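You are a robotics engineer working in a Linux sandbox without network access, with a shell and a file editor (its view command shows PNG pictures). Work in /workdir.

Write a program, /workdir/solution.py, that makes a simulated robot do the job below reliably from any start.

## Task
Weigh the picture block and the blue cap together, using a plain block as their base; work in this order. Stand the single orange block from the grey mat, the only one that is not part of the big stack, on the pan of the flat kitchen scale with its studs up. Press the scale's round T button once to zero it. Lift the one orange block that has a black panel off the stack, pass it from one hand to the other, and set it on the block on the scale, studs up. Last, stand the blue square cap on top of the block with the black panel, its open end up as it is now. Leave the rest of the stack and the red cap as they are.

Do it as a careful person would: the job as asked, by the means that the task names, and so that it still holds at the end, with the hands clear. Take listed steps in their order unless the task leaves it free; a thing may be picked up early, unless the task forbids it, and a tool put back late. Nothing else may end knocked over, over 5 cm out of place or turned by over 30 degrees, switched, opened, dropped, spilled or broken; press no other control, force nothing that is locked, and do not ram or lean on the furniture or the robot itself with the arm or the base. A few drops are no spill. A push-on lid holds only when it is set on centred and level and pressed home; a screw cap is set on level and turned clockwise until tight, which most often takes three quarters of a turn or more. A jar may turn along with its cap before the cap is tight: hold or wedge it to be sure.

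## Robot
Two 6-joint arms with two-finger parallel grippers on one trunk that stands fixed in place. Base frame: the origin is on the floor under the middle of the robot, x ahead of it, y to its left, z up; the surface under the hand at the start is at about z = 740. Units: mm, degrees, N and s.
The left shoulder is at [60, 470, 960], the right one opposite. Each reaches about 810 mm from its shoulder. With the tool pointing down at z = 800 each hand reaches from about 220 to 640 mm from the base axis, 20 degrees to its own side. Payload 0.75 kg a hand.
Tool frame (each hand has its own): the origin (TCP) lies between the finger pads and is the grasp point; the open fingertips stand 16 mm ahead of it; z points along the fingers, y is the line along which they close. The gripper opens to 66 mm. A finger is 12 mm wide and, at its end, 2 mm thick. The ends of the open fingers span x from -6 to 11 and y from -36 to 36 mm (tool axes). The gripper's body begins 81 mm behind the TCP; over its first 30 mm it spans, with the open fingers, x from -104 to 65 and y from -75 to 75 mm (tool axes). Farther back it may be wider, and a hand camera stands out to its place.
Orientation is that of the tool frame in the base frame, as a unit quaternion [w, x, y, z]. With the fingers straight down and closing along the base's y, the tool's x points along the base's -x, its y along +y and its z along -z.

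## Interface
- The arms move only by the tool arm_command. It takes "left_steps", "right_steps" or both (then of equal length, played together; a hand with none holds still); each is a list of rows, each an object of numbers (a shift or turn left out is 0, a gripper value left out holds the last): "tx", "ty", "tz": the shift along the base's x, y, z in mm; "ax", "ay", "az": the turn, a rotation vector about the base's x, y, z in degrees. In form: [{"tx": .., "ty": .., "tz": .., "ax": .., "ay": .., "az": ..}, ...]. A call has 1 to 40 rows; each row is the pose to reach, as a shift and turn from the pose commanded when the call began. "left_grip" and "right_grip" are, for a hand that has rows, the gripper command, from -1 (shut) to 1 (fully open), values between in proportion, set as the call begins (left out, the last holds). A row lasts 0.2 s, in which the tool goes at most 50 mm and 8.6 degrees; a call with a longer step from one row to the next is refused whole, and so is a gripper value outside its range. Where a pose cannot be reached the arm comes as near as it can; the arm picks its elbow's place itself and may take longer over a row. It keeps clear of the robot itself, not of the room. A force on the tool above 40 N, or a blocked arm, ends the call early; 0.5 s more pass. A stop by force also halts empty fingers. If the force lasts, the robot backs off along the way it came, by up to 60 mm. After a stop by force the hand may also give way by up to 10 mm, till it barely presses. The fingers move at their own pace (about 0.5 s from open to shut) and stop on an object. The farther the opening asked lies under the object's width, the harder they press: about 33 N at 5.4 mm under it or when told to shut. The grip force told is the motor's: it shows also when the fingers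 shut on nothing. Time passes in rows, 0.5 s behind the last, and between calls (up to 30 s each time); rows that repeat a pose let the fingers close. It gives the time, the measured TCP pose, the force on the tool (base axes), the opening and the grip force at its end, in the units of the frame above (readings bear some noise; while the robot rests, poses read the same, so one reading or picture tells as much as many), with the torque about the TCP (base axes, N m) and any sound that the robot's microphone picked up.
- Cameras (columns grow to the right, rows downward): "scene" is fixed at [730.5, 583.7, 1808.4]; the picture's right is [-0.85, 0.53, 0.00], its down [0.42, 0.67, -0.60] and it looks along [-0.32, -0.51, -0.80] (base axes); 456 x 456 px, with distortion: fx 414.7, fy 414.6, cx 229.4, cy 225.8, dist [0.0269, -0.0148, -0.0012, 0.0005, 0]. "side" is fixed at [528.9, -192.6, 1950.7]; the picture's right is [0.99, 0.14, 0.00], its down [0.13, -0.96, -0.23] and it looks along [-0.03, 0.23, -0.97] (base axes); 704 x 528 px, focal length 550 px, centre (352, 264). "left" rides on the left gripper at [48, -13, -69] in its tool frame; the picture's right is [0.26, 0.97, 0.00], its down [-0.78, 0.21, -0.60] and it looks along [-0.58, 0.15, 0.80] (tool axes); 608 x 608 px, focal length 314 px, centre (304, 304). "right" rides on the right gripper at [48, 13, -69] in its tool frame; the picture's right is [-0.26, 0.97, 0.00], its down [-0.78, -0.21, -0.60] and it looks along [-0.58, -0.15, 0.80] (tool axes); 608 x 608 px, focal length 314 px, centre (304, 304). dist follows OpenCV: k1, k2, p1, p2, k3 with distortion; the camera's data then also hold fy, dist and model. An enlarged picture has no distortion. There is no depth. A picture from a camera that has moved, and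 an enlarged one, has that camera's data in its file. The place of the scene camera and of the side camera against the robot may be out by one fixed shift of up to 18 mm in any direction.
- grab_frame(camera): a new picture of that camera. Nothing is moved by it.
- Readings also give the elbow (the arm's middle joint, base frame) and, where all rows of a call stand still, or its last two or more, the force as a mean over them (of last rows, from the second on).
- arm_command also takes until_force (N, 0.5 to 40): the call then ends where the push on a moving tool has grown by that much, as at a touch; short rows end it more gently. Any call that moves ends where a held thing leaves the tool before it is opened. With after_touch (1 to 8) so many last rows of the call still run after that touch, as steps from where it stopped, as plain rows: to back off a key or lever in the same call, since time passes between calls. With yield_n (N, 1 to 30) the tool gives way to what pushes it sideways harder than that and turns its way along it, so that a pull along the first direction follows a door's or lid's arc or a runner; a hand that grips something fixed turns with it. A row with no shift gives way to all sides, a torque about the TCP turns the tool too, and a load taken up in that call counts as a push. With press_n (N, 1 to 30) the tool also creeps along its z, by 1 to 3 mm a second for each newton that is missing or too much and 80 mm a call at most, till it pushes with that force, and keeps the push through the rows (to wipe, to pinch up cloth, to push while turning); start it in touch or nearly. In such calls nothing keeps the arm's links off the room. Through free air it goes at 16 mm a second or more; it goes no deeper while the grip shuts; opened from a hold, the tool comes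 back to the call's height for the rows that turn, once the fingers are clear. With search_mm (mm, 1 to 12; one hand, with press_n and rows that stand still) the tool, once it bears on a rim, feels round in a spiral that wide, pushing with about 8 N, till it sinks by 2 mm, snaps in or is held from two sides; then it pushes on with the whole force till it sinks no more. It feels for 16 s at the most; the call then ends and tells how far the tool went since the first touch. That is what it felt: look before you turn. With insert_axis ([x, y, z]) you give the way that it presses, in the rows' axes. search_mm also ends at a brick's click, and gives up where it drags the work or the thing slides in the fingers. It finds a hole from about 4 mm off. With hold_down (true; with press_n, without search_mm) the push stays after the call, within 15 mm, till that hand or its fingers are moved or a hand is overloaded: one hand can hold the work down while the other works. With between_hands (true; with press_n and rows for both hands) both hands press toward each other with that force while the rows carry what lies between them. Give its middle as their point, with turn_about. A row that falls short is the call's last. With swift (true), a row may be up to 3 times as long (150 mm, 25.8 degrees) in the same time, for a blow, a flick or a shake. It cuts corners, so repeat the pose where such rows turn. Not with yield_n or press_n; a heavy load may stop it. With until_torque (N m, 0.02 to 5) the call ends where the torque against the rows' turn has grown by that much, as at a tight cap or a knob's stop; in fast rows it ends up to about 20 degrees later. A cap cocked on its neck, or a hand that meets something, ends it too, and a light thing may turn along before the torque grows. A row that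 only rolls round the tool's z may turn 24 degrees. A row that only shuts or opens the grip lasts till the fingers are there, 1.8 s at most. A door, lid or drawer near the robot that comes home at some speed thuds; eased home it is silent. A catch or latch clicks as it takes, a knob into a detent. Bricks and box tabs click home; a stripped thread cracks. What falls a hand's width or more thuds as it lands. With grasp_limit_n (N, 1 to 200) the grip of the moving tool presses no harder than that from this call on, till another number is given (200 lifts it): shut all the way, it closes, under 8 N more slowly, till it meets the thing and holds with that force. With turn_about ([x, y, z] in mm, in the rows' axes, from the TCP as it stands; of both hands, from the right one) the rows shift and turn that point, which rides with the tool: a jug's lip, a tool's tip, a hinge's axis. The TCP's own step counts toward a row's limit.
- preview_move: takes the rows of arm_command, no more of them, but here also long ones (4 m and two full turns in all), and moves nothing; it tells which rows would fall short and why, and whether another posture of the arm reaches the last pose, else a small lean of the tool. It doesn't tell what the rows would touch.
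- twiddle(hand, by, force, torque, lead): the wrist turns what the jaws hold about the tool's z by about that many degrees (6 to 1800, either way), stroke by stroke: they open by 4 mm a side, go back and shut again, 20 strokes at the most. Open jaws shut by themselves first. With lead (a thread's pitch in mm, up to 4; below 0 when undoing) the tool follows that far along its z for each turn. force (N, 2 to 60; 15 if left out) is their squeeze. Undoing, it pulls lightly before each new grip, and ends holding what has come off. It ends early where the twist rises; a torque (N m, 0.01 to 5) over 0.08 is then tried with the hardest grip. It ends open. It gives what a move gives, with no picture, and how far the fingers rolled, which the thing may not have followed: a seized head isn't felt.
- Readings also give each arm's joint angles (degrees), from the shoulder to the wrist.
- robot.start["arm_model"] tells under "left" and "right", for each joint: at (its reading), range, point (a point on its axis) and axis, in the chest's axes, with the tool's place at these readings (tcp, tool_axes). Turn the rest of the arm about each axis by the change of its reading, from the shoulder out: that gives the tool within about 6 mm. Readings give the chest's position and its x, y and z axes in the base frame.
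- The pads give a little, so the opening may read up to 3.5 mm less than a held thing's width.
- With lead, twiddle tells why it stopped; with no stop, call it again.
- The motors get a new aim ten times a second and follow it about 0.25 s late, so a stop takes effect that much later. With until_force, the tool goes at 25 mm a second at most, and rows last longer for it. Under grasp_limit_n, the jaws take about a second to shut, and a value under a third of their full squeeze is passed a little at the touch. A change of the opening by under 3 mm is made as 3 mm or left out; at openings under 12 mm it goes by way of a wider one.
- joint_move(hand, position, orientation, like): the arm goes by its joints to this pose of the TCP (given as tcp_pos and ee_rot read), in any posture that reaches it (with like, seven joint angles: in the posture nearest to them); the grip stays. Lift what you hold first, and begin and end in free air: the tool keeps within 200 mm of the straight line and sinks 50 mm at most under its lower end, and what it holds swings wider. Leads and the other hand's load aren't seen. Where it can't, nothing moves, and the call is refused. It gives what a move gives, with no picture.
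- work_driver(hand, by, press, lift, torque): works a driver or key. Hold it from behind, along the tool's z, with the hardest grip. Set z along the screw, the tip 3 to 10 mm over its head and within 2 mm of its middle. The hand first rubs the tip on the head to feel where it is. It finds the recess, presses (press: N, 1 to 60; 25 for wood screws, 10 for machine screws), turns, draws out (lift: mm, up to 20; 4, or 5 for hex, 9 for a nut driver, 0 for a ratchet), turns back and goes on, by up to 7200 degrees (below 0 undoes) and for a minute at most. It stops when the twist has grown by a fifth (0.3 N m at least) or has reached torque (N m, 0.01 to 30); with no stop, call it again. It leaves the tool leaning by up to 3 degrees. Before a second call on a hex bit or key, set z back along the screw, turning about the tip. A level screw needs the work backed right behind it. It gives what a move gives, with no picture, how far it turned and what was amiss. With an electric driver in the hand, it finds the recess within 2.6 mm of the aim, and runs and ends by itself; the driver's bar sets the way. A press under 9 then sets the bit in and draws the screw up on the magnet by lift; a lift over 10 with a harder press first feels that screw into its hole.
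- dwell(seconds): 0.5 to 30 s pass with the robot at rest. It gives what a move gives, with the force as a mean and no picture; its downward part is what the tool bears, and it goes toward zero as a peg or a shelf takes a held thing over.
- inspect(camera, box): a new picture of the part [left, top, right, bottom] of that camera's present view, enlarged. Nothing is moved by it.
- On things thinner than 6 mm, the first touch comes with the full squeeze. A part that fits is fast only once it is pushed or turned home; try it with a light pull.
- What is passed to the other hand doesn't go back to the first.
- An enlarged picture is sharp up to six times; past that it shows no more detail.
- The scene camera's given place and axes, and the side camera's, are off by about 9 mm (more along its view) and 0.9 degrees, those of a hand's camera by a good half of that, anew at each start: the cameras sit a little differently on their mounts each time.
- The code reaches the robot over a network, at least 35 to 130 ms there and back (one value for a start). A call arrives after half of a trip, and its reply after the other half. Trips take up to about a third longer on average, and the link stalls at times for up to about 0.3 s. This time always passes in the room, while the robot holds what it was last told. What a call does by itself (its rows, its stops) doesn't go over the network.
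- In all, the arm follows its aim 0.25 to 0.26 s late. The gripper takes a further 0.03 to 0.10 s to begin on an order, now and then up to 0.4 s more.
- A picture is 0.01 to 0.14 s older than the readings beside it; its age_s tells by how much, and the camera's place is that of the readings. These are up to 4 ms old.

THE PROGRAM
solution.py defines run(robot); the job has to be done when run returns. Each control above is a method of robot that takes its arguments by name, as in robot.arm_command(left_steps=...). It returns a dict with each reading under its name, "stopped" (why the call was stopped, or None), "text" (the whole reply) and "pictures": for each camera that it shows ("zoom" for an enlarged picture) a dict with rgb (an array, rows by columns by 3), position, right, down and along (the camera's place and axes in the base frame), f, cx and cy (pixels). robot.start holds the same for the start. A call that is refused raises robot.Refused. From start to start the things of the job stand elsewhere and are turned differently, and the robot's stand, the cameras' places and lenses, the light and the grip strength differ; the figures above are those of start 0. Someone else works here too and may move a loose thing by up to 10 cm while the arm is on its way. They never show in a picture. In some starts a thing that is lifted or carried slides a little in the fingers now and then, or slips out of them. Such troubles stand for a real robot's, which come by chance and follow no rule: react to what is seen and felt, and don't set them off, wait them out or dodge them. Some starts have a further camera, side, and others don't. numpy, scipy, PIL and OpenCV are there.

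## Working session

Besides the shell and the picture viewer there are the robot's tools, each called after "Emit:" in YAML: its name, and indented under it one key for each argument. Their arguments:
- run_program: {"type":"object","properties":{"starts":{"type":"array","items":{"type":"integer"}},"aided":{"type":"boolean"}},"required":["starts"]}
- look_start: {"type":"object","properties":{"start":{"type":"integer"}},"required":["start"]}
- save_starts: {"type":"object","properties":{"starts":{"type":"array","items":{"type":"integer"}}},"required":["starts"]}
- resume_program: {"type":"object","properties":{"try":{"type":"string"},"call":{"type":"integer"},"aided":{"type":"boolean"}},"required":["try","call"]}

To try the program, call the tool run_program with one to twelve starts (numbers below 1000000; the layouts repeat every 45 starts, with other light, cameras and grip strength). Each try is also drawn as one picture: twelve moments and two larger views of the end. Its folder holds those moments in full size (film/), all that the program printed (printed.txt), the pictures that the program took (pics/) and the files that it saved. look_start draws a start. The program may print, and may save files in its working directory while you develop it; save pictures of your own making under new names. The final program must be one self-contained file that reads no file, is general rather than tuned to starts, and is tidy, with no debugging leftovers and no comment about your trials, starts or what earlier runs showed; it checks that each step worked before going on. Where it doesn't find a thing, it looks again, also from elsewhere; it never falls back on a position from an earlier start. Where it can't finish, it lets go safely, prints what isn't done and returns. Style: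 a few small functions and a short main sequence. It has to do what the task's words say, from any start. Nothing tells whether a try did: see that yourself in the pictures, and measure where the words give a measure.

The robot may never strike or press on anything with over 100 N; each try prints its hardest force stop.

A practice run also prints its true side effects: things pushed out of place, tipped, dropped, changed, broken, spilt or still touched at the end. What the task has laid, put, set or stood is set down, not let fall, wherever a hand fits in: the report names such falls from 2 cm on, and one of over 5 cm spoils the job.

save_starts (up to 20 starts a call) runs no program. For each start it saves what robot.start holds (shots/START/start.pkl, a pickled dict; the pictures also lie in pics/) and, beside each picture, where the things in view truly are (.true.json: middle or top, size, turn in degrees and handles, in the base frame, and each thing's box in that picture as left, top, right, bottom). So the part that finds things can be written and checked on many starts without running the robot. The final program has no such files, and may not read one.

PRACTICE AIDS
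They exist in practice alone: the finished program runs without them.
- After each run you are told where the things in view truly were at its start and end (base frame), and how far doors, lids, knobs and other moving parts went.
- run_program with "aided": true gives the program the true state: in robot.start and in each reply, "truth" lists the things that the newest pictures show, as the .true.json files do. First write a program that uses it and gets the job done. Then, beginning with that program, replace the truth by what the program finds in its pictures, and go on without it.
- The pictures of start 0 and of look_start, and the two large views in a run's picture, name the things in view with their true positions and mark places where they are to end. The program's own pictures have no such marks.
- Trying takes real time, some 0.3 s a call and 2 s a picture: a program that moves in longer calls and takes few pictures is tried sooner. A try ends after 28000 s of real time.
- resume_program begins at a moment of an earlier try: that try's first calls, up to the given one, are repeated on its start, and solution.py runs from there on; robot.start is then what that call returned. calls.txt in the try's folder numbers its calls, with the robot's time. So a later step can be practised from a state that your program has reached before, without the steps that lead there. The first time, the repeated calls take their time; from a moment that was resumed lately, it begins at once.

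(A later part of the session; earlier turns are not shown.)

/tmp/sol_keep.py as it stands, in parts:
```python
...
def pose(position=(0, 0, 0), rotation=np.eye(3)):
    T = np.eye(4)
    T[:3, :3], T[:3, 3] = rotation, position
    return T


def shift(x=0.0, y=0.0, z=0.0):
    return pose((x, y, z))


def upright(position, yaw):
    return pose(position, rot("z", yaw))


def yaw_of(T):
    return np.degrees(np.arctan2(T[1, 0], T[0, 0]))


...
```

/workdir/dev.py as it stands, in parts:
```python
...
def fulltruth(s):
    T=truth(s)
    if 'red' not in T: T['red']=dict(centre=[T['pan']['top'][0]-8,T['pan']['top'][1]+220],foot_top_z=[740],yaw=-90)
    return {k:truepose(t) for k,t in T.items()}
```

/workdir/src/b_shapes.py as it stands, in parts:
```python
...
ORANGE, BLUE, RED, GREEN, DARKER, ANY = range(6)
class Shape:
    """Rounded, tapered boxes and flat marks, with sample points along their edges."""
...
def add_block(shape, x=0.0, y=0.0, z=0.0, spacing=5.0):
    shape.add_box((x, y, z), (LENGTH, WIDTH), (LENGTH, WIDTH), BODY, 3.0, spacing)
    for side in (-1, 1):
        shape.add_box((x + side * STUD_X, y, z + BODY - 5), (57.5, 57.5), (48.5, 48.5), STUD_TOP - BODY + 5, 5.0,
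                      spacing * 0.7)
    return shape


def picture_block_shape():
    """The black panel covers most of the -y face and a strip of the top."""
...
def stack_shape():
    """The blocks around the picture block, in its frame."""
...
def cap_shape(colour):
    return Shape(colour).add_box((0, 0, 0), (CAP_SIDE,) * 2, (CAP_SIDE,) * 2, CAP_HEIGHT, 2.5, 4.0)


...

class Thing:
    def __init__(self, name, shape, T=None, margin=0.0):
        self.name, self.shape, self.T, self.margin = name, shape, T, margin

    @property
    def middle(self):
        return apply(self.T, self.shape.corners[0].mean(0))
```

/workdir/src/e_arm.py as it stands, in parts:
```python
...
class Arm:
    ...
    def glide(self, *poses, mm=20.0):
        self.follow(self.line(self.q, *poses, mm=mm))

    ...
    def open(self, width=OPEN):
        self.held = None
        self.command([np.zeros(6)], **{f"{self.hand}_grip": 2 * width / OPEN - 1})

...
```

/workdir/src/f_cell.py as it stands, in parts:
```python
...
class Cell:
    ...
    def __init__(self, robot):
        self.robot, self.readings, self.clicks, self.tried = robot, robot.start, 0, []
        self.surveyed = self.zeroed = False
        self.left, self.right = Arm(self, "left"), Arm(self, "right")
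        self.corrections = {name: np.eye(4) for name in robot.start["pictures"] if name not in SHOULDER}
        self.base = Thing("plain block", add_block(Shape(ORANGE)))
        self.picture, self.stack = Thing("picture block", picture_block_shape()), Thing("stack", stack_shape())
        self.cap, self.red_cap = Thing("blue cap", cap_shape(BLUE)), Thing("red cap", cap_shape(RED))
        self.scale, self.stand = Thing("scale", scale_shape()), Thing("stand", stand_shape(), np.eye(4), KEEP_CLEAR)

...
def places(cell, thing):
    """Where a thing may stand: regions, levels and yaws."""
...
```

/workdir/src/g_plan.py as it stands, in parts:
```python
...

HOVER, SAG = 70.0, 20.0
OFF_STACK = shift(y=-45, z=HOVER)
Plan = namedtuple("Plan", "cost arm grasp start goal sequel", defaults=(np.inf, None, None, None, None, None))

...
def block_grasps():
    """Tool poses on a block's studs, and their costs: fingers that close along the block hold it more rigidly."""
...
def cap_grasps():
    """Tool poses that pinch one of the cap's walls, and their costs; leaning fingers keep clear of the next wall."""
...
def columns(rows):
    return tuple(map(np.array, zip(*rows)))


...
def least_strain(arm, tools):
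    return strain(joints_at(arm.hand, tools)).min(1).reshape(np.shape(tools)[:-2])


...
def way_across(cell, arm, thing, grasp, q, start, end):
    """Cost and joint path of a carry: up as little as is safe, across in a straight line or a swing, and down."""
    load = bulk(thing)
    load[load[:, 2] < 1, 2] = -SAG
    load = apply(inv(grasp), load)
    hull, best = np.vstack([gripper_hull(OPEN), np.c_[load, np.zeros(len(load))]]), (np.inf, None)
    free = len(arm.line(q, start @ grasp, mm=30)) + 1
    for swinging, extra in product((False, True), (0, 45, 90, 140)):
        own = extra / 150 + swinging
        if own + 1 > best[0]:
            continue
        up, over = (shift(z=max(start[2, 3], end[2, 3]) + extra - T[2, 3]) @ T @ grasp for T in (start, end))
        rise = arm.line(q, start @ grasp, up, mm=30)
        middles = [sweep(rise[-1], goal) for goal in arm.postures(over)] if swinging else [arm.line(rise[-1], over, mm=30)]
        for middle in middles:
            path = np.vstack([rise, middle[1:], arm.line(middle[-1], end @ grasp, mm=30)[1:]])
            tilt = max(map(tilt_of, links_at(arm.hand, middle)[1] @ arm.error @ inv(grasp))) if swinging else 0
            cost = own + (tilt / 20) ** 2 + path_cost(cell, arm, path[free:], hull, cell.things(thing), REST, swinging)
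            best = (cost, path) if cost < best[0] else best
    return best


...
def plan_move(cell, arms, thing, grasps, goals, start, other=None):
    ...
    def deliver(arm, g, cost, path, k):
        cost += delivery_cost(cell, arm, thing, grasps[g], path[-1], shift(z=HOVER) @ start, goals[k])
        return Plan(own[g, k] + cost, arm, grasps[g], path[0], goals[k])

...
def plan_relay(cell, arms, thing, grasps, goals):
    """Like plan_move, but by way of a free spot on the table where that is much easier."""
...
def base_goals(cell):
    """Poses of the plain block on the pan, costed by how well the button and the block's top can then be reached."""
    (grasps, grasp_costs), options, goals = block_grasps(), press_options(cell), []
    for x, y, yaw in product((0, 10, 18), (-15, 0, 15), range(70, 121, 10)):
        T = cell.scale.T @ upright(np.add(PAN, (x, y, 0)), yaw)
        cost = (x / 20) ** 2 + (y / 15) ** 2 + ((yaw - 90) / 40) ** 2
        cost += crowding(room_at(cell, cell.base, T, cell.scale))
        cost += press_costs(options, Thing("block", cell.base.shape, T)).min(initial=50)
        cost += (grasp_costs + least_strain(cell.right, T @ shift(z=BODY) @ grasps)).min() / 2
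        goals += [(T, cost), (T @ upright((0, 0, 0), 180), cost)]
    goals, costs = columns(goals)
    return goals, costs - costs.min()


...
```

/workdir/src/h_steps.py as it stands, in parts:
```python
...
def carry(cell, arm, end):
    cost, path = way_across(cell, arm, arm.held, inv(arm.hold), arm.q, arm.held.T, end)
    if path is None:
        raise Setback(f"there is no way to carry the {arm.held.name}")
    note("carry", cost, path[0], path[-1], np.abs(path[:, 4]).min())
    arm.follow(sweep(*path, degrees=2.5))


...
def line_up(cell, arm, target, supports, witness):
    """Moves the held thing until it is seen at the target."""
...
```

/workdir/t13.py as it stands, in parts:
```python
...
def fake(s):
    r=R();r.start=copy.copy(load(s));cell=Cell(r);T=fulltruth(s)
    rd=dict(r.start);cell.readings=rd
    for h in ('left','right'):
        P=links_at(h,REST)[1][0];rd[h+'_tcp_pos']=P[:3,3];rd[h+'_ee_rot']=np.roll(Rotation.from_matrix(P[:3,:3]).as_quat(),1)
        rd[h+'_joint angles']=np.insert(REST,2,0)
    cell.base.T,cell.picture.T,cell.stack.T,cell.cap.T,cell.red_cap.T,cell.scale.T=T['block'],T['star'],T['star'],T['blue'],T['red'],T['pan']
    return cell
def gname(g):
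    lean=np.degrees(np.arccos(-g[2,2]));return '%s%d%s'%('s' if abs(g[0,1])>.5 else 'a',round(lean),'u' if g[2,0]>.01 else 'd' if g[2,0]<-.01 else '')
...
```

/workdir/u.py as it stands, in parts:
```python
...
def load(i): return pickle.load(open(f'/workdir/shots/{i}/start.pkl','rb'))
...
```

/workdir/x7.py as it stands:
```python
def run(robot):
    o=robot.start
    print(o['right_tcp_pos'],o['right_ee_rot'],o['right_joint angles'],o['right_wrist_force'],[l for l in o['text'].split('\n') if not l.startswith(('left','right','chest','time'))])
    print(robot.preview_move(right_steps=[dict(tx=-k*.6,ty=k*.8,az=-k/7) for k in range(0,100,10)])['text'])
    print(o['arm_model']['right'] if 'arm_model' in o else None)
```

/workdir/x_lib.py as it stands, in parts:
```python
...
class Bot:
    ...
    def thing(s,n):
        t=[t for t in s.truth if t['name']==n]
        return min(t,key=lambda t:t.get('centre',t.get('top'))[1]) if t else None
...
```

```bash
cd /workdir; cat src/h_steps.py; cat x_dev.py; cat t13.py; cat ov.sh last.sh
```

```text
# ---------------------------------------------------------------- handling things

STUD_GRIP = 52.0


def reach(cell, plan, things):
    """Brings the hand to just before a pose on the first of the things, looking twice on the way."""
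    if not plan.arm:
        raise Setback(f"no hand can get at the {things[0].name}")
    arm = plan.arm
    cell.tried.append(things[0].T @ plan.grasp)
    cell.travel(arm, plan.start)
    for span, tolerance in ((30, 2), (12, 1)):
        sight(cell, arm, things, span)
        arm.settle(approach(things[0].T @ plan.grasp)[1], tolerance)


def take(cell, plan, thing, *landmarks):
    """Grips a thing as planned."""
    arm = plan.arm
    note("plan", thing, plan.cost, arm and arm.hand, plan.start, arm and plan.goal[:3, 3], bool(plan.sequel))
    reach(cell, plan, [thing, *landmarks])
    arm.settle(thing.T @ plan.grasp, 1.5, mm=10)
    hold = inv(arm.T) @ thing.T
    miss = step_between(thing.T @ plan.grasp, arm.T)
    arm.open(0.0)
    note("gripped", arm.width, arm.reading("grasp_force"), miss, step_between(thing.T @ plan.grasp, arm.T))
    if abs(arm.width - (7 if thing is cell.cap else STUD_GRIP)) > 4:
        raise Setback(f"the fingers missed the {thing.name}")
    arm.held, arm.hold, arm.held_width = thing, hold, arm.width


def carry(cell, arm, end):
    cost, path = way_across(cell, arm, arm.held, inv(arm.hold), arm.q, arm.held.T, end)
    if path is None:
        raise Setback(f"there is no way to carry the {arm.held.name}")
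    note("carry", cost, path[0], path[-1], np.abs(path[:, 4]).min())
    arm.follow(sweep(*path, degrees=2.5))


def release(arm):
    """Opens the hand and backs it out the way it came in."""
    arm.open()
    arm.glide(*approach(arm.T)[1::-1])


def post_witness(cell, arm, point):
    """Brings a free hand to where its camera sees a point."""
    plan = plan_witness(cell, arm, point)
    note("witness", plan.cost, plan.start)
    if plan.arm:
        cell.travel(arm, plan.start)
    return plan.arm


def line_up(cell, arm, target, supports, witness):
    """Moves the held thing until it is seen at the target."""
    thing = arm.held
    for _ in range(4):
        watch(cell, thing, supports, witness)
        near_truth(cell.robot, thing)
        arm.hold = inv(arm.T) @ thing.T
        distance, angle = gap(thing.T, target)
        if distance < 2.5 and angle < 1.5:
            return
        arm.settle(target @ inv(arm.hold))


def set_down(cell, arm, goal, supports):
    """Carries the held thing to its goal and lets go once it is seen to stand there."""
    thing = arm.held
    carry(cell, arm, shift(z=HOVER) @ goal)
    witness = post_witness(cell, cell.other(arm), goal[:3, 3]) if supports else None
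    line_up(cell, arm, shift(z=38) @ goal, supports, witness)
    arm.glide(shift(z=-5) @ goal @ inv(arm.hold), mm=6)
    note("down", step_between(goal, thing.T), arm.reading("wrist_force"))
    watch(cell, thing, supports, witness)
    near_truth(cell.robot, thing)
    if thing.T[2, 3] - goal[2, 3] > 8:
        raise Setback(f"the {thing.name} does not sit down")
    release(arm)
    thing.T = upright((*thing.T[:2, 3], goal[2, 3]), yaw_of(thing.T))
    watch(cell, thing, supports, witness, RESTING)
    near_truth(cell.robot, thing)
    cell.park(cell.other(arm))
    cell.park(arm)


def stands_on(thing, goals):
    return min(norm(goal[:3, 3] - thing.T[:3, 3]) for goal in goals) < 10


def move(cell, arms, thing, grasps, goals, supports):
    """Moves a thing to one of its goals, by way of the table if no one hand reaches both places."""
    for _ in range(3):
        holder = next((arm for arm in arms if arm.held), None)
        if holder:
            plan = plan_delivery(cell, holder, goals)
            if not plan.arm:
                put_aside(cell, holder)
                continue
        elif stands_on(thing, goals[0]):
            return
        else:
            plan = plan_relay(cell, arms, thing, grasps, goals)
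            take(cell, plan, thing)
            plan.arm.glide(shift(z=HOVER) @ plan.arm.T, mm=12)
        set_down(cell, plan.arm, plan.goal, [] if plan.sequel else supports)
    if not stands_on(thing, goals[0]):
        raise Setback(f"the {thing.name} does not stand where it should")


def put_aside(cell, arm):
    """Sets what a hand holds on a free spot of the table."""
    spots = free_spots(cell, arm.held)
    plan = plan_delivery(cell, arm, (spots, norm(spots[:, :3, 3] - arm.held.T[:3, 3], axis=1) / 100))
    if not plan.arm:
        raise Setback(f"there is no room for the {arm.held.name}")
    set_down(cell, arm, plan.goal, [])


def back_off(cell):
    """Takes both hands clear of things after a setback; what they hold stays in them."""
    for arm in sorted((cell.left, cell.right), key=lambda arm: arm.held is not None):
        if arm.held:
            arm.glide(shift(z=30) @ arm.T, mm=10)
        elif np.abs(arm.q - REST).max() > 10:
            arm.open()
            if cell.room(arm, arm.q, gripper_hull(OPEN), cell.things()) < 35:
                release(arm)
            cell.park(arm)


# ---------------------------------------------------------------- the job

def stand_base(cell):
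    move(cell, [cell.left, cell.right], cell.base, block_grasps(), base_goals(cell), [cell.scale])


def zero_scale(cell):
    """Presses the T button, a little deeper each time, until it clicks."""
    if cell.zeroed:
        return
    plan = plan_press(cell)
    note("plan", plan.cost, plan.start)
    if plan.arm:
        plan.arm.open(0.0)
    reach(cell, plan, [cell.scale])
    arm, tool, clicks = plan.arm, cell.scale.T @ plan.grasp, cell.clicks
    arm.settle(shift(z=16) @ tool, mm=10)
    arm.glide(shift(z=6) @ tool, mm=5)
    for _ in range(8):
        cell.zeroed = cell.clicks > clicks
        note("press", step_between(tool, arm.T), arm.reading("wrist_force"), cell.zeroed)
        arm.glide(shift(z=-3) @ arm.T, mm=5)
        if cell.zeroed:
            break
    cell.zeroed = cell.clicks > clicks
    arm.glide(shift(z=20) @ arm.T, *approach(tool)[1::-1])
    sight(cell, arm, [cell.scale])
    cell.park(arm)
    arm.open()
    if not cell.zeroed:
        raise Setback("the T button did not click")


def picture_goals(cell):
    return columns((cell.base.T @ upright((0, 0, BODY), yaw), 0) for yaw in (0, 180))


def pass_picture(cell):
    """The left hand lifts the picture block and the right hand takes it over."""
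    left, right, thing, goals = cell.left, cell.right, cell.picture, picture_goals(cell)[0]
    if not left.held and not right.held:
        offer = plan_offer(cell, goals)
        take(cell, offer, thing, cell.stack)
        clear = thing.T @ OFF_STACK
        left.glide(shift(z=36) @ left.T, mm=8)
        left.glide(clear @ inv(left.hold))
        carry(cell, left, offer.goal)
        near_truth(cell.robot, thing)
    if left.held:
        take(cell, plan_taking(cell, thing.T, goals), thing)
        release(left)
        cell.park(left)


def stand_picture(cell):
    move(cell, [cell.right], cell.picture, block_grasps(), picture_goals(cell), [cell.base, cell.scale])


def stand_cap(cell):
    goals = columns((cell.picture.T @ upright((0, 0, STUD_TOP), yaw), 0) for yaw in range(0, 360, 15))
    move(cell, [cell.left, cell.right], cell.cap, cap_grasps(), goals, [cell.picture, cell.base, cell.scale])


def attempt(cell, step):
    """Runs a step; after a setback it backs off, looks at everything afresh and tries again."""
    cell.tried = []
    for number in range(5):
        try:
            if number:
                back_off(cell)
            if number or not cell.surveyed:
                survey(cell)
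            step(cell)
            return True
        except (Setback, cell.robot.Refused) as setback:
            note("SETBACK", setback, true_brief(cell.robot))
            print(setback)
    return False


def run(robot):
    cell = Cell(robot)
    CELL[0] = cell
    for step in (stand_base, zero_scale, pass_picture, stand_picture, stand_cap):
        note("STEP", step.__name__)
        if not attempt(cell, step):
            print("not done:", step.__name__)
            return
import pickle,os
np.set_printoptions(precision=1,suppress=True,linewidth=200,legacy='1.25')
_n=[0];_log=open('log.txt','w');CELL=[None]
def overlay(view,things,scene=()):
    im=np.ascontiguousarray((view.rgb[:,:,::-1]).clip(0,255).astype(np.uint8))
    scene=list(things)+[t for t in scene if t not in things]
    for t in things:
        m=match_edges(t,view,scene,3,False)
        if m is None: continue
        e,n=edge_errors(t,view,m)[:2]
        for p,ok in zip(view.project(apply(t.T,m[0]))[0],m[3]&(abs(e)<.8+n)):
            cv2.circle(im,tuple(np.rint(p*16).astype(int)),24,(0,255,0) if ok else (255,0,255),-1,cv2.LINE_AA,4)
    return im
def fmt(a):
    if isinstance(a,(float,np.floating)): return '%.2f'%a
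    if isinstance(a,(list,tuple)): return '('+' '.join(fmt(x) for x in a)+')'
    if isinstance(a,Thing): return a.name
    return str(a)
def note(tag,*a):
    if a and isinstance(a[0],(View,list)) and len(a)>2 and isinstance(a[2],Cell):
        views=a[0] if isinstance(a[0],list) else [a[0]]
        for v in views:
            _n[0]+=1;im=overlay(v,a[1],a[2].things());cv2.putText(im,'%d %s %s'%(_n[0],tag,v.camera),(5,20),0,.7,(255,255,0),2)
            cv2.imwrite('ov%03d.jpg'%_n[0],im)
        tag+=' #%d %s'%(_n[0],a[1][0].name);a=a[3:]
    print('%5.1f'%CELL[0].readings['time'] if CELL[0] else '',tag,*map(fmt,a),file=_log,flush=True)
def true_things(robot):
    if 'truth' not in robot.start: return []
    return robot.grab_frame(camera='side' if 'side' in robot.start['pictures'] else 'scene').get('truth',[])
def near_truth(robot,thing):
    ts=[t for t in true_things(robot) if 'centre' in t and t['name'] in('block','star block','cap marker')]
    if not ts: return
    c=thing.middle;t=min(ts,key=lambda t:norm(np.array(t['centre'])-c))
    note('truth',thing.name,t['centre'],t['yaw'],'tilt',t.get('tilt'),'| est',apply(thing.T,(0,0,63.5 if 'block' in thing.name else 47)),yaw_of(thing.T),tilt_of(thing.T))
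def true_brief(robot):
    return [(t['name'],t['centre'],t['yaw'],t.get('tilt')) for t in true_things(robot) if 'centre' in t and t['name'] in('block','star block','cap marker','scale')]
_run=run
def run(robot):
    import traceback,time
    t0=time.process_time()
    try: _run(robot)
    except Exception: note('CRASH',traceback.format_exc());print('CRASH',traceback.format_exc()[-300:])
    note('cpu',time.process_time()-t0)
from dev import *
import time,copy
def note(*a): pass
class R: pass
def fake(s):
    r=R();r.start=copy.copy(load(s));cell=Cell(r);T=fulltruth(s)
    rd=dict(r.start);cell.readings=rd
    for h in ('left','right'):
        P=links_at(h,REST)[1][0];rd[h+'_tcp_pos']=P[:3,3];rd[h+'_ee_rot']=np.roll(Rotation.from_matrix(P[:3,:3]).as_quat(),1)
        rd[h+'_joint angles']=np.insert(REST,2,0)
    cell.base.T,cell.picture.T,cell.stack.T,cell.cap.T,cell.red_cap.T,cell.scale.T=T['block'],T['star'],T['star'],T['blue'],T['red'],T['pan']
    return cell
def gname(g):
    lean=np.degrees(np.arccos(-g[2,2]));return '%s%d%s'%('s' if abs(g[0,1])>.5 else 'a',round(lean),'u' if g[2,0]>.01 else 'd' if g[2,0]<-.01 else '')
def pn(p): return 'NONE' if p.arm is None else '%.1f %s %s'%(p.cost,p.arm.hand[0],gname(p.grasp))
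if __name__=='__main__':
  for s in range(int(sys.argv[1]),int(sys.argv[2])):
    c=fake(s);t0=time.time();o='%2d'%s
    p=plan_relay(c,[c.left,c.right],c.base,block_grasps(),base_goals(c));o+=' base '+pn(p)
    if p.sequel: o+=' via %s %d '%(p.goal[:2,3],yaw_of(p.goal))+pn(p.sequel);p=p.sequel
    c.base.T=p.goal;o+=' %s %d (%.0fs)'%(np.round(apply(inv(c.scale.T),p.goal[:3,3])-PAN)[:2].astype(int),yaw_of(p.goal)%180,time.time()-t0)
    p=plan_press(c);o+=' | press '+pn(p);t0=time.time()
    G=c.base.T@shift(z=BODY);GG=np.array([G,G@upright((0,0,0),180)]);p=plan_offer(c,GG);o+=' | pass '+pn(p)
    if p.arm: o+=' %s %d '%(p.goal[:3,3].astype(int),yaw_of(p.goal))+pn(plan_taking(c,p.goal,GG))+' (%.0fs)'%(time.time()-t0)
    c.picture.T=G;t0=time.time()
    goals=columns((G@upright((0,0,STUD_TOP),y),0) for y in range(0,360,15))
    p=plan_relay(c,[c.left,c.right],c.cap,cap_grasps(),goals);o+=' | cap '+pn(p)+(' via' if p.sequel else '')+' (%.0fs)'%(time.time()-t0)
    print(o,flush=True)
#!/bin/bash
# ov.sh dir cols width numbers...
d=$1;c=$2;w=$3;shift 3
python3 - "$d" $c $w "$@" <<'P'
import sys,glob,cv2,numpy as np
d,c,w=sys.argv[1],int(sys.argv[2]),int(sys.argv[3])
fs=[f'{d}/ov{int(n):03d}.jpg' for n in sys.argv[4:]] or sorted(glob.glob(d+'/ov*.jpg'))
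ims=[cv2.imread(f) for f in fs];ims=[cv2.resize(i,(w,int(w*i.shape[0]/i.shape[1])),interpolation=cv2.INTER_AREA) for i in ims]
o=np.zeros(((len(ims)+c-1)//c*w,c*w,3),np.uint8)
for k,i in enumerate(ims): o[k//c*w:k//c*w+i.shape[0],k%c*w:k%c*w+w]=i
cv2.imwrite('/workdir/v/a.png',o)
P
#!/bin/bash
d=${3:-$(ls -d runs/* | tail -1)}
python3 mont.py v/a.png ${1:-4} ${2:-480} $(ls $d/pics/*.png | grep -v 000_)
```

```bash
cd /workdir; python3 - <<'P'
import re
def sub(f,a,b,n=1):
    s=open(f).read(); assert a in s,(f,a); open(f,'w').write(s.replace(a,b) if n==0 else s.replace(a,b,n))
sub('src/b_shapes.py','''class Thing:
    def __init__(self, name, shape, T=None, margin=0.0):
        self.name, self.shape, self.T, self.margin = name, shape, T, margin
''','''class Thing:
    """A shape at a pose. The arms keep `margin` farther from it; carried, it hovers `hover` above its places."""

    def __init__(self, name, shape, T=None, margin=0.0, hover=0.0):
        self.name, self.shape, self.T, self.margin, self.hover = name, shape, T, margin, shift(z=hover)
''')
sub('src/f_cell.py','''        self.base = Thing("plain block", add_block(Shape(ORANGE)))
        self.picture, self.stack = Thing("picture block", picture_block_shape()), Thing("stack", stack_shape())
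        self.cap, self.red_cap = Thing("blue cap", cap_shape(BLUE)), Thing("red cap", cap_shape(RED))
''','''        self.base = Thing("plain block", add_block(Shape(ORANGE)), hover=55)
        self.picture = Thing("picture block", picture_block_shape(), hover=70)
        self.cap = Thing("blue cap", cap_shape(BLUE), hover=35)
        self.stack, self.red_cap = Thing("stack", stack_shape()), Thing("red cap", cap_shape(RED))
''')
sub('src/g_plan.py','''HOVER, SAG = 70.0, 20.0
OFF_STACK = shift(y=-45, z=HOVER)
''','''OFF_STACK = shift(y=-45, z=70)
''')
sub('src/g_plan.py','''    load[load[:, 2] < 1, 2] = -SAG
''','''    load[load[:, 2] < 1, 2] = -SAG * np.ptp(load[:, 0])
''')
sub('src/g_plan.py','OFF_STACK = shift(y=-45, z=70)\n','OFF_STACK = shift(y=-45, z=70)\nSAG = 0.1\n')
sub('src/g_plan.py','shift(z=HOVER) @ goal)','thing.hover @ goal)')
sub('src/g_plan.py','shift(z=HOVER) @ start','thing.hover @ start')
sub('src/h_steps.py','carry(cell, arm, shift(z=HOVER) @ goal)','carry(cell, arm, thing.hover @ goal)')
sub('src/h_steps.py','line_up(cell, arm, shift(z=38) @ goal','line_up(cell, arm, shift(z=38 if thing is cell.picture else 25) @ goal')
sub('src/h_steps.py','plan.arm.glide(shift(z=HOVER) @ plan.arm.T, mm=12)','plan.arm.glide(thing.hover @ plan.arm.T, mm=12)')
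P
./mk.sh x_dev.py; head -20 dev.py; export OMP_NUM_THREADS=1; (python3 t13.py 0 15 > /tmp/p1.txt 2>&1 &) ; python3 t13.py 15 30 > /tmp/p2.txt 2>&1; sleep 5; cat /tmp/p1.txt /tmp/p2.txt
```

```text
import glob,sys
exec(''.join(open(f).read() for f in sorted(glob.glob('/workdir/src/*.py'))))
from u import load,truth,loadpic
def overlay(view,things,scene=(),k=1):
    im=np.ascontiguousarray(view.rgb[:,:,::-1].clip(0,255).astype(np.uint8))
    im=cv2.resize(im,None,fx=k,fy=k,interpolation=cv2.INTER_CUBIC)
    scene=list(things)+[t for t in scene if t not in things]
    for t in things:
        m=match_edges(t,view,scene,3,False)
        if m is None: continue
        e,n=edge_errors(t,view,m)[:2]
        px=(view.project(apply(t.T,m[0]))[0]+.5)*k-.5
        for p,ok in zip(px,m[3]&(abs(e)<.8+n)):
            cv2.circle(im,tuple(np.rint(p*16).astype(int)),20,(0,255,0) if ok else (255,0,255),-1,cv2.LINE_AA,4)
    return im
def sheet(ims,cols,w=None,out='/workdir/v/a.png'):
    if w: ims=[cv2.resize(im,(w,int(w*im.shape[0]/im.shape[1])),interpolation=cv2.INTER_AREA) for im in ims]
    H=max(i.shape[0] for i in ims);W=max(i.shape[1] for i in ims)
    o=np.zeros(((len(ims)+cols-1)//cols*H,cols*W,3),np.uint8)
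    for k,im in enumerate(ims): o[k//cols*H:k//cols*H+im.shape[0],k%cols*W:k%cols*W+im.shape[1]]=im
 0 base 3.2 r a70u [10  0] 99 (1s) | press 1.9 r a5u | pass 7.6 l a70u [540 -30 860] -75 1.9 r s45u (11s) | cap 3.4 r s30u (3s)
 1 base 5.2 r s60u [ 0 15] 119 (4s) | press 1.8 l a5u | pass 19.7 l a70u [540  50 790] -75 15.4 r s60u (151s) | cap 2.7 l a30u (3s)
 2 base 3.3 r s60u [10  0] 119 (1s) | press 1.9 l a5u | pass 6.8 l a70u [ 470 -110  790] -29 3.3 r s60u (4s) | cap 5.8 r s0 via (26s)
 3 base 2.0 r s15u [10  0] 109 (4s) | press 2.1 r a5u | pass 6.7 l a70u [540 -30 790] -75 2.4 r s45u (4s) | cap 2.2 r s30d (10s)
 4 base 1.1 r s15d [10  0] 109 (1s) | press 2.1 r a5u | pass 6.6 l a70u [470 -30 790] -75 1.6 r s30u (2s) | cap 2.0 r s30u (12s)
 5 base 2.4 r s45u [0 0] 100 (1s) | press 2.2 l s15 | pass 8.4 l a70u [540  50 860] -75 2.8 r s60u (13s) | cap 7.6 r a45u (30s)
 6 base 1.6 r s15d [10  0] 109 (5s) | press 2.1 r a5u | pass 6.4 l a70u [470 -30 790] -75 1.6 r s30u (0s) | cap 2.1 r a30d (10s)
 7 base 4.5 r a70u [10  0] 79 (1s) | press 2.2 l a15d | pass 8.7 l a70u [470 -30 860] -75 3.4 r a70u (2s) | cap 2.6 l s15u (3s)
 8 base 2.2 r s30d [10  0] 109 (6s) | press 2.0 r a5u | pass 6.9 l a70u [540 -30 790] -75 1.9 r s45u (3s) | cap 3.1 r s30u (7s)
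 9 base 2.0 r s30d [10  0] 109 (7s) | press 2.1 r a5u | pass 6.7 l a70u [540 -30 790] -75 1.9 r s45u (4s) | cap 3.4 r s30u (9s)
10 base 2.6 r s45u [10  0] 119 (1s) | press 1.9 l a5u | pass 7.3 l a70u [540 -30 790] -75 2.6 r s60u (3s) | cap 4.6 l s45u (1s)
11 base 3.9 r a70u [18  0] 89 (1s) | press 2.2 l a5u | pass 9.1 l a70u [470 -30 860] -75 3.6 r a70u (2s) | cap 5.6 r a0 via (29s)
12 base 3.7 r a70u [18 15] 119 (3s) | press 10.0 r s35d | pass 6.9 l a70u [540 -30 790] -75 2.0 r s45u (4s) | cap 3.8 r s45u (4s)
15 base 1.3 r s15u [10  0] 100 (2s) | press 1.9 r a5u | pass 7.8 l a70u [540 -30 790] -75 2.5 r s45u (15s) | cap 3.4 r a30d (8s)
16 base 2.9 r s60u [10  0] 119 (1s) | press 1.9 l a5u | pass 8.0 l a70u [470 -30 790] -29 4.7 r s60u (3s) | cap 2.5 l a30u (4s)
17 base 1.3 r s15u [10  0] 109 (3s) | press 2.1 r a5u | pass 6.7 l a70u [540 -30 790] -75 2.0 r s45u (4s) | cap 2.9 r s30d (9s)
18 base 2.6 r a70u [0 0] 100 (1s) | press 2.2 r s15 | pass 7.5 l a70u [540 -30 790] -75 2.0 r s45u (5s) | cap 3.5 r a45u (5s)
19 base 2.6 r s45u [0 0] 109 (1s) | press 2.5 l s5u | pass 9.1 l a55u [ 470 -110  790] -29 3.7 r s60u (5s) | cap 5.9 r a0 via (26s)
20 base 3.0 r s60u [0 0] 109 (3s) | press 2.2 l s15 | pass 7.7 l a70u [ 540 -110  860] -29 3.2 r s60u (22s) | cap 10.7 r a45u (38s)
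21 base 4.2 r a70d [10  0] 99 (1s) | press 2.7 l a5u | pass 7.3 l a70u [540 -30 790] -75 2.7 r s45u (4s) | cap 5.3 r s45u (1s)
22 base 2.4 r s30d [10  0] 109 (7s) | press 2.3 l a5u | pass 6.8 l a70u [ 470 -110  790] -29 3.0 r s60u (5s) | cap 5.8 r a45u (2s)
23 base 1.4 r s0 [10  0] 109 (1s) | press 2.1 r a5u | pass 6.6 l a70u [470 -30 790] -75 1.6 r s30u (2s) | cap 2.2 r a30u (11s)
24 base 3.5 r a70u [0 0] 99 (1s) | press 2.2 l s15 | pass 8.3 l a70u [540  50 860] -75 2.8 r s60u (14s) | cap 5.1 l s45u (2s)
25 base 5.4 r s30d via [400.  40.] -90 1.1 l s15d [18  0] 69 (20s) | press 3.5 l a5d | pass 16.1 l a55d [470 -30 790] -75 10.8 r a70u (21s) | cap 1.7 l s15u (6s)
26 base 1.3 r s15u [10  0] 100 (2s) | press 1.9 r a5u | pass 7.5 l a70u [540 -30 860] -75 1.8 r s45u (10s) | cap 3.1 r s30d (5s)
27 base 2.4 r s45u [0 0] 99 (1s) | press 2.3 r s15 | pass 7.8 l a70u [540 -30 790] -75 2.2 r s45u (7s) | cap 4.5 r s45d (2s)
28 base 2.5 r s45u [10  0] 119 (1s) | press 1.9 l a5u | pass 8.7 l a55u [ 470 -110  790] -29 3.4 r s60u (3s) | cap 5.9 r s0 via (32s)
29 base 2.7 r s45u [10  0] 109 (1s) | press 2.0 l s5 | pass 8.4 l a70u [470 -30 940] -75 2.7 r s60u (26s) | cap 6.8 r a0 via (43s)
```

```bash
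cd /workdir; cat /tmp/p1.txt | tail -2; cat > t18.py <<'P'
from t13 import *
for s in range(30):
    T=fulltruth(s);print(s,*['%s %s %d |'%(k,np.round(T[k][:2,3]).astype(int),yaw_of(T[k])) for k in ('pan','block','blue','red','star')])
for s in (1,25):
    c=fake(s);grasps,gc=block_grasps();free=grasps[:,0,3]>0
    print(s)
    for x,y in product((0,18),(-25,0)):
      o=''
      for yaw in range(50,141,10):
        T=c.scale.T@upright(np.add(PAN,(x,y,0)),yaw)
        v=gc+np.maximum(least_strain(c.right,T@shift(z=BODY)@grasps),least_strain(c.right,T@shift(z=BODY+70)@grasps))
        o+=' %d:%.1f %s'%(yaw,v.min(),gname(grasps[v.argmin()]))
      print(x,y,o)
P
OMP_NUM_THREADS=1 python3 t18.py
```

```text
12 base 3.7 r a70u [18 15] 119 (3s) | press 10.0 r s35d | pass 6.9 l a70u [540 -30 790] -75 2.0 r s45u (4s) | cap 3.8 r s45u (4s)
13 base 7.0 r a70d [10  0] 89 (6s) | press 2.1 l s15 | pass 9.9 l a70u [470 -30 940] -75 4.4 r a70u (5s) | cap 5.6 l s45u (3s)
0 pan [380 -30] 0 | block [ 675 -210] -135 | blue [ 350 -236] -154 | red [390 190] 0 | star [744 233] -3 |
1 pan [330 201] 0 | block [ 665 -259] -38 | blue [350  42] -17 | red [340 421] 0 | star [694 283] -3 |
2 pan [330 149] 0 | block [ 617 -308] 109 | blue [ 318 -177] -167 | red [340 369] 0 | star [694 283] -3 |
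3 pan [330 -55] 0 | block [ 567 -220] 28 | blue [ 256 -275] 15 | red [340 165] 0 | star [694 233] -3 |
4 pan [ 330 -105] 0 | block [ 561 -322] 80 | blue [ 382 -435] 153 | red [340 115] 0 | star [694 183] -3 |
5 pan [380  89] 0 | block [ 622 -276] 79 | blue [ 383 -117] -178 | red [390 309] 0 | star [744 233] -3 |
6 pan [330 -94] 0 | block [ 606 -285] 125 | blue [ 256 -272] 157 | red [340 126] 0 | star [694 233] -3 |
7 pan [380 194] 0 | block [ 585 -233] 153 | blue [274  20] -70 | red [390 414] 0 | star [744 283] -3 |
8 pan [333   0] 0 | block [ 667 -342] -70 | blue [ 381 -264] 74 | red [343 220] 0 | star [744 233] -3 |
9 pan [330  -2] 0 | block [ 663 -336] 117 | blue [ 295 -357] 66 | red [340 218] 0 | star [694 183] -3 |
10 pan [330 147] 0 | block [ 502 -263] -104 | blue [337 -74] -109 | red [340 367] 0 | star [694 333] -3 |
11 pan [330 214] 0 | block [ 554 -173] 81 | blue [ 372 -134] 153 | red [340 434] 0 | star [694 283] -3 |
12 pan [298  50] 0 | block [ 666 -207] 178 | blue [ 306 -272] 175 | red [308 270] 0 | star [744 283] -3 |
13 pan [380 178] 0 | block [ 624 -221] -161 | blue [388 -22] 70 | red [390 398] 0 | star [744 233] -3 |
14 pan [330 -65] 0 | block [ 536 -259] 5 | blue [ 242 -333] 72 | red [340 155] 0 | star [694 233] -3 |
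15 pan [380 -37] 0 | block [ 578 -267] 69 | blue [ 286 -380] -108 | red [390 183] 0 | star [744 283] -3 |
16 pan [330 185] 0 | block [ 670 -261] 76 | blue [247 -31] -5 | red [340 405] 0 | star [694 233] -3 |
17 pan [330 -16] 0 | block [ 550 -373] 9 | blue [ 253 -306] -179 | red [340 204] 0 | star [694 183] -3 |
18 pan [380   9] 0 | block [ 677 -156] 37 | blue [ 296 -211] -57 | red [390 229] 0 | star [744 283] -3 |
19 pan [339 150] 0 | block [ 628 -187] 68 | blue [ 314 -216] -95 | red [349 370] 0 | star [744 383] -3 |
20 pan [380  95] 0 | block [ 643 -383] 140 | blue [ 326 -148] 86 | red [390 315] 0 | star [744 233] -3 |
21 pan [330  97] 0 | block [ 680 -289] -165 | blue [ 292 -230] 27 | red [340 317] 0 | star [694 183] -3 |
22 pan [330 102] 0 | block [ 590 -271] -49 | blue [ 324 -207] 81 | red [340 322] 0 | star [694 233] -3 |
23 pan [ 330 -113] 0 | block [ 579 -383] 178 | blue [ 300 -333] -117 | red [340 107] 0 | star [694 183] -3 |
24 pan [380  88] 0 | block [ 641 -268] 174 | blue [ 282 -115] -2 | red [390 308] 0 | star [744 233] -3 |
25 pan [380 267] 0 | block [ 619 -177] -46 | blue [257  87] -88 | red [390 487] 0 | star [744 383] -3 |
26 pan [380 -43] 0 | block [ 590 -377] 39 | blue [ 266 -353] 43 | red [390 177] 0 | star [744 233] -3 |
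27 pan [380  50] 0 | block [ 736 -246] -93 | blue [ 259 -182] -178 | red [390 270] 0 | star [744 233] -3 |
28 pan [337 150] 0 | block [ 652 -217] 66 | blue [ 260 -171] -108 | red [347 370] 0 | star [744 383] -3 |
29 pan [380 108] 0 | block [ 560 -320] 82 | blue [419 -91] 180 | red [390 328] 0 | star [744 283] -3 |
1
0 -25  50:2.0 a70u 60:2.9 a55u 70:4.1 a55u 80:2.1 a70u 90:1.9 a70u 100:2.1 a70u 110:2.7 s60u 120:1.9 s60u 130:1.7 s60u 140:1.8 s60u
0 0  50:2.1 a70u 60:3.1 a55u 70:4.3 a55d 80:2.2 a70u 90:2.1 a70u 100:2.4 a70u 110:8.7 a70u 120:3.1 s60u 130:2.2 s60u 140:2.1 s60u
18 -25  50:2.1 a70u 60:3.6 a55u 70:3.2 a55u 80:2.0 a70u 90:2.0 a70u 100:2.3 a70u 110:3.1 s60u 120:2.0 s60u 130:1.8 s60u 140:1.8 s60u
18 0  50:2.1 a70u 60:3.7 a55u 70:4.5 a55d 80:2.2 a70u 90:2.2 a70u 100:2.8 a70u 110:1088000000.0 s0 120:4.0 s60u 130:2.5 s60u 140:2.4 s60u
25
0 -25  50:3.0 a70u 60:7.8 a70d 70:6.2 a70u 80:3.0 a70u 90:8.2 a70u 100:1088000000.0 s0 110:1088000000.0 s0 120:1088000000.0 s0 130:1088000000.0 s0 140:1088000000.0 s0
0 0  50:10.3 a70u 60:4.4 a70u 70:4.6 a70u 80:8.7 a70u 90:1088000000.0 s0 100:1088000000.0 s0 110:1088000000.0 s0 120:1088000000.0 s0 130:1088000000.0 s0 140:1088000000.0 s0
18 -25  50:3.4 a70u 60:7.8 a70d 70:4.3 a70u 80:3.9 a70u 90:1088000000.0 s0 100:1088000000.0 s0 110:1088000000.0 s0 120:1088000000.0 s0 130:1088000000.0 s0 140:1088000000.0 s0
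18 0  50:92.9 a70u 60:7.1 a70u 70:7.1 a70u 80:1088000000.0 s0 90:1088000000.0 s0 100:1088000000.0 s0 110:1088000000.0 s0 120:1088000000.0 s0 130:1088000000.0 s0 140:1088000000.0 s0
```

```bash
cd /workdir; python3 - <<'P'
def sub(f,a,b,n=1):
    s=open(f).read(); assert a in s,(f,a); open(f,'w').write(s.replace(a,b) if n==0 else s.replace(a,b,n))
sub('src/g_plan.py','''product((0, 10, 18), (-15, 0, 15), range(70, 121, 10))''','''product((0, 10, 18), (-26, -13, 0, 13), range(70, 131, 10))''')
sub('src/g_plan.py','''        cost += (grasp_costs + least_strain(cell.right, T @ shift(z=BODY) @ grasps)).min() / 2
''','''        tools = np.array([np.eye(4), cell.picture.hover])[:, None] @ T @ shift(z=BODY) @ grasps
        cost += (grasp_costs + least_strain(cell.right, tools).max(0)).min()
''')
P
cat > t19.py <<'P'
from t13 import *
import cProfile,pstats
c=fake(19);G=c.scale.T@upright(PAN,110);c.base.T=G;G=G@shift(z=BODY);c.picture.T=G
goals=columns((G@upright((0,0,STUD_TOP),y),0) for y in range(0,360,15))
cProfile.run('p=plan_relay(c,[c.left,c.right],c.cap,cap_grasps(),goals)','/tmp/prof')
pstats.Stats('/tmp/prof').sort_stats('cumtime').print_stats(28)
P
OMP_NUM_THREADS=1 python3 t19.py | cut -c1-130 | tail -34
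```

```text
   Ordered by: cumulative time
   List reduced from 212 to 28 due to restriction <28>

   ncalls  tottime  percall  cumtime  percall filename:lineno(function)
        1    0.000    0.000   34.380   34.380 {built-in method builtins.exec}
        1    0.000    0.000   34.380   34.380 <string>:1(<module>)
        1    0.000    0.000   34.377   34.377 <string>:1019(plan_relay)
       17    0.002    0.000   33.508    1.971 <string>:991(plan_move)
    240/2    0.021    0.000   33.503   16.752 <string>:941(cheapest)
      261    0.002    0.000   33.456    0.128 <string>:1002(evaluate)
        8    0.000    0.000   33.232    4.154 <string>:1029(evaluate)
 1631/531    0.004    0.000   32.181    0.061 <string>:937(best_of)
8188/3135    0.007    0.000   32.179    0.010 {built-in method builtins.min}
      483    0.002    0.000   32.177    0.067 <string>:1003(<genexpr>)
     1100    0.011    0.000   32.146    0.029 <string>:998(deliver)
     1100    0.010    0.000   32.133    0.029 <string>:982(delivery_cost)
     1100    0.285    0.000   31.404    0.029 <string>:960(way_across)
    27028    0.192    0.000   15.717    0.001 <string>:618(line)
    13292    0.028    0.000   10.389    0.001 <string>:930(path_cost)
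     1140    0.236    0.000    9.958    0.009 <string>:720(room)
     1860    2.384    0.001    9.188    0.005 <string>:528(clearance)
   867909    6.823    0.000    6.823    0.000 {method 'reduce' of 'numpy.ufunc' objects}
    27390    1.823    0.000    6.361    0.000 <string>:485(trace)
    27028    0.613    0.000    6.276    0.000 <string>:475(straight)
   220433    0.082    0.000    6.094    0.000 {method 'max' of 'numpy.ndarray' objects}
    37548    0.604    0.000    4.920    0.000 <string>:445(links_at)
    31847    1.129    0.000    4.652    0.000 <string>:455(joints_at)
    61468    0.209    0.000    3.366    0.000 {built-in method builtins.max}
   145339    2.880    0.000    3.336    0.000 <string>:20(rot)
   535432    1.154    0.000    3.157    0.000 <string>:42(tilt_of)
    36472    0.814    0.000    3.112    0.000 <string>:54(step_between)
```

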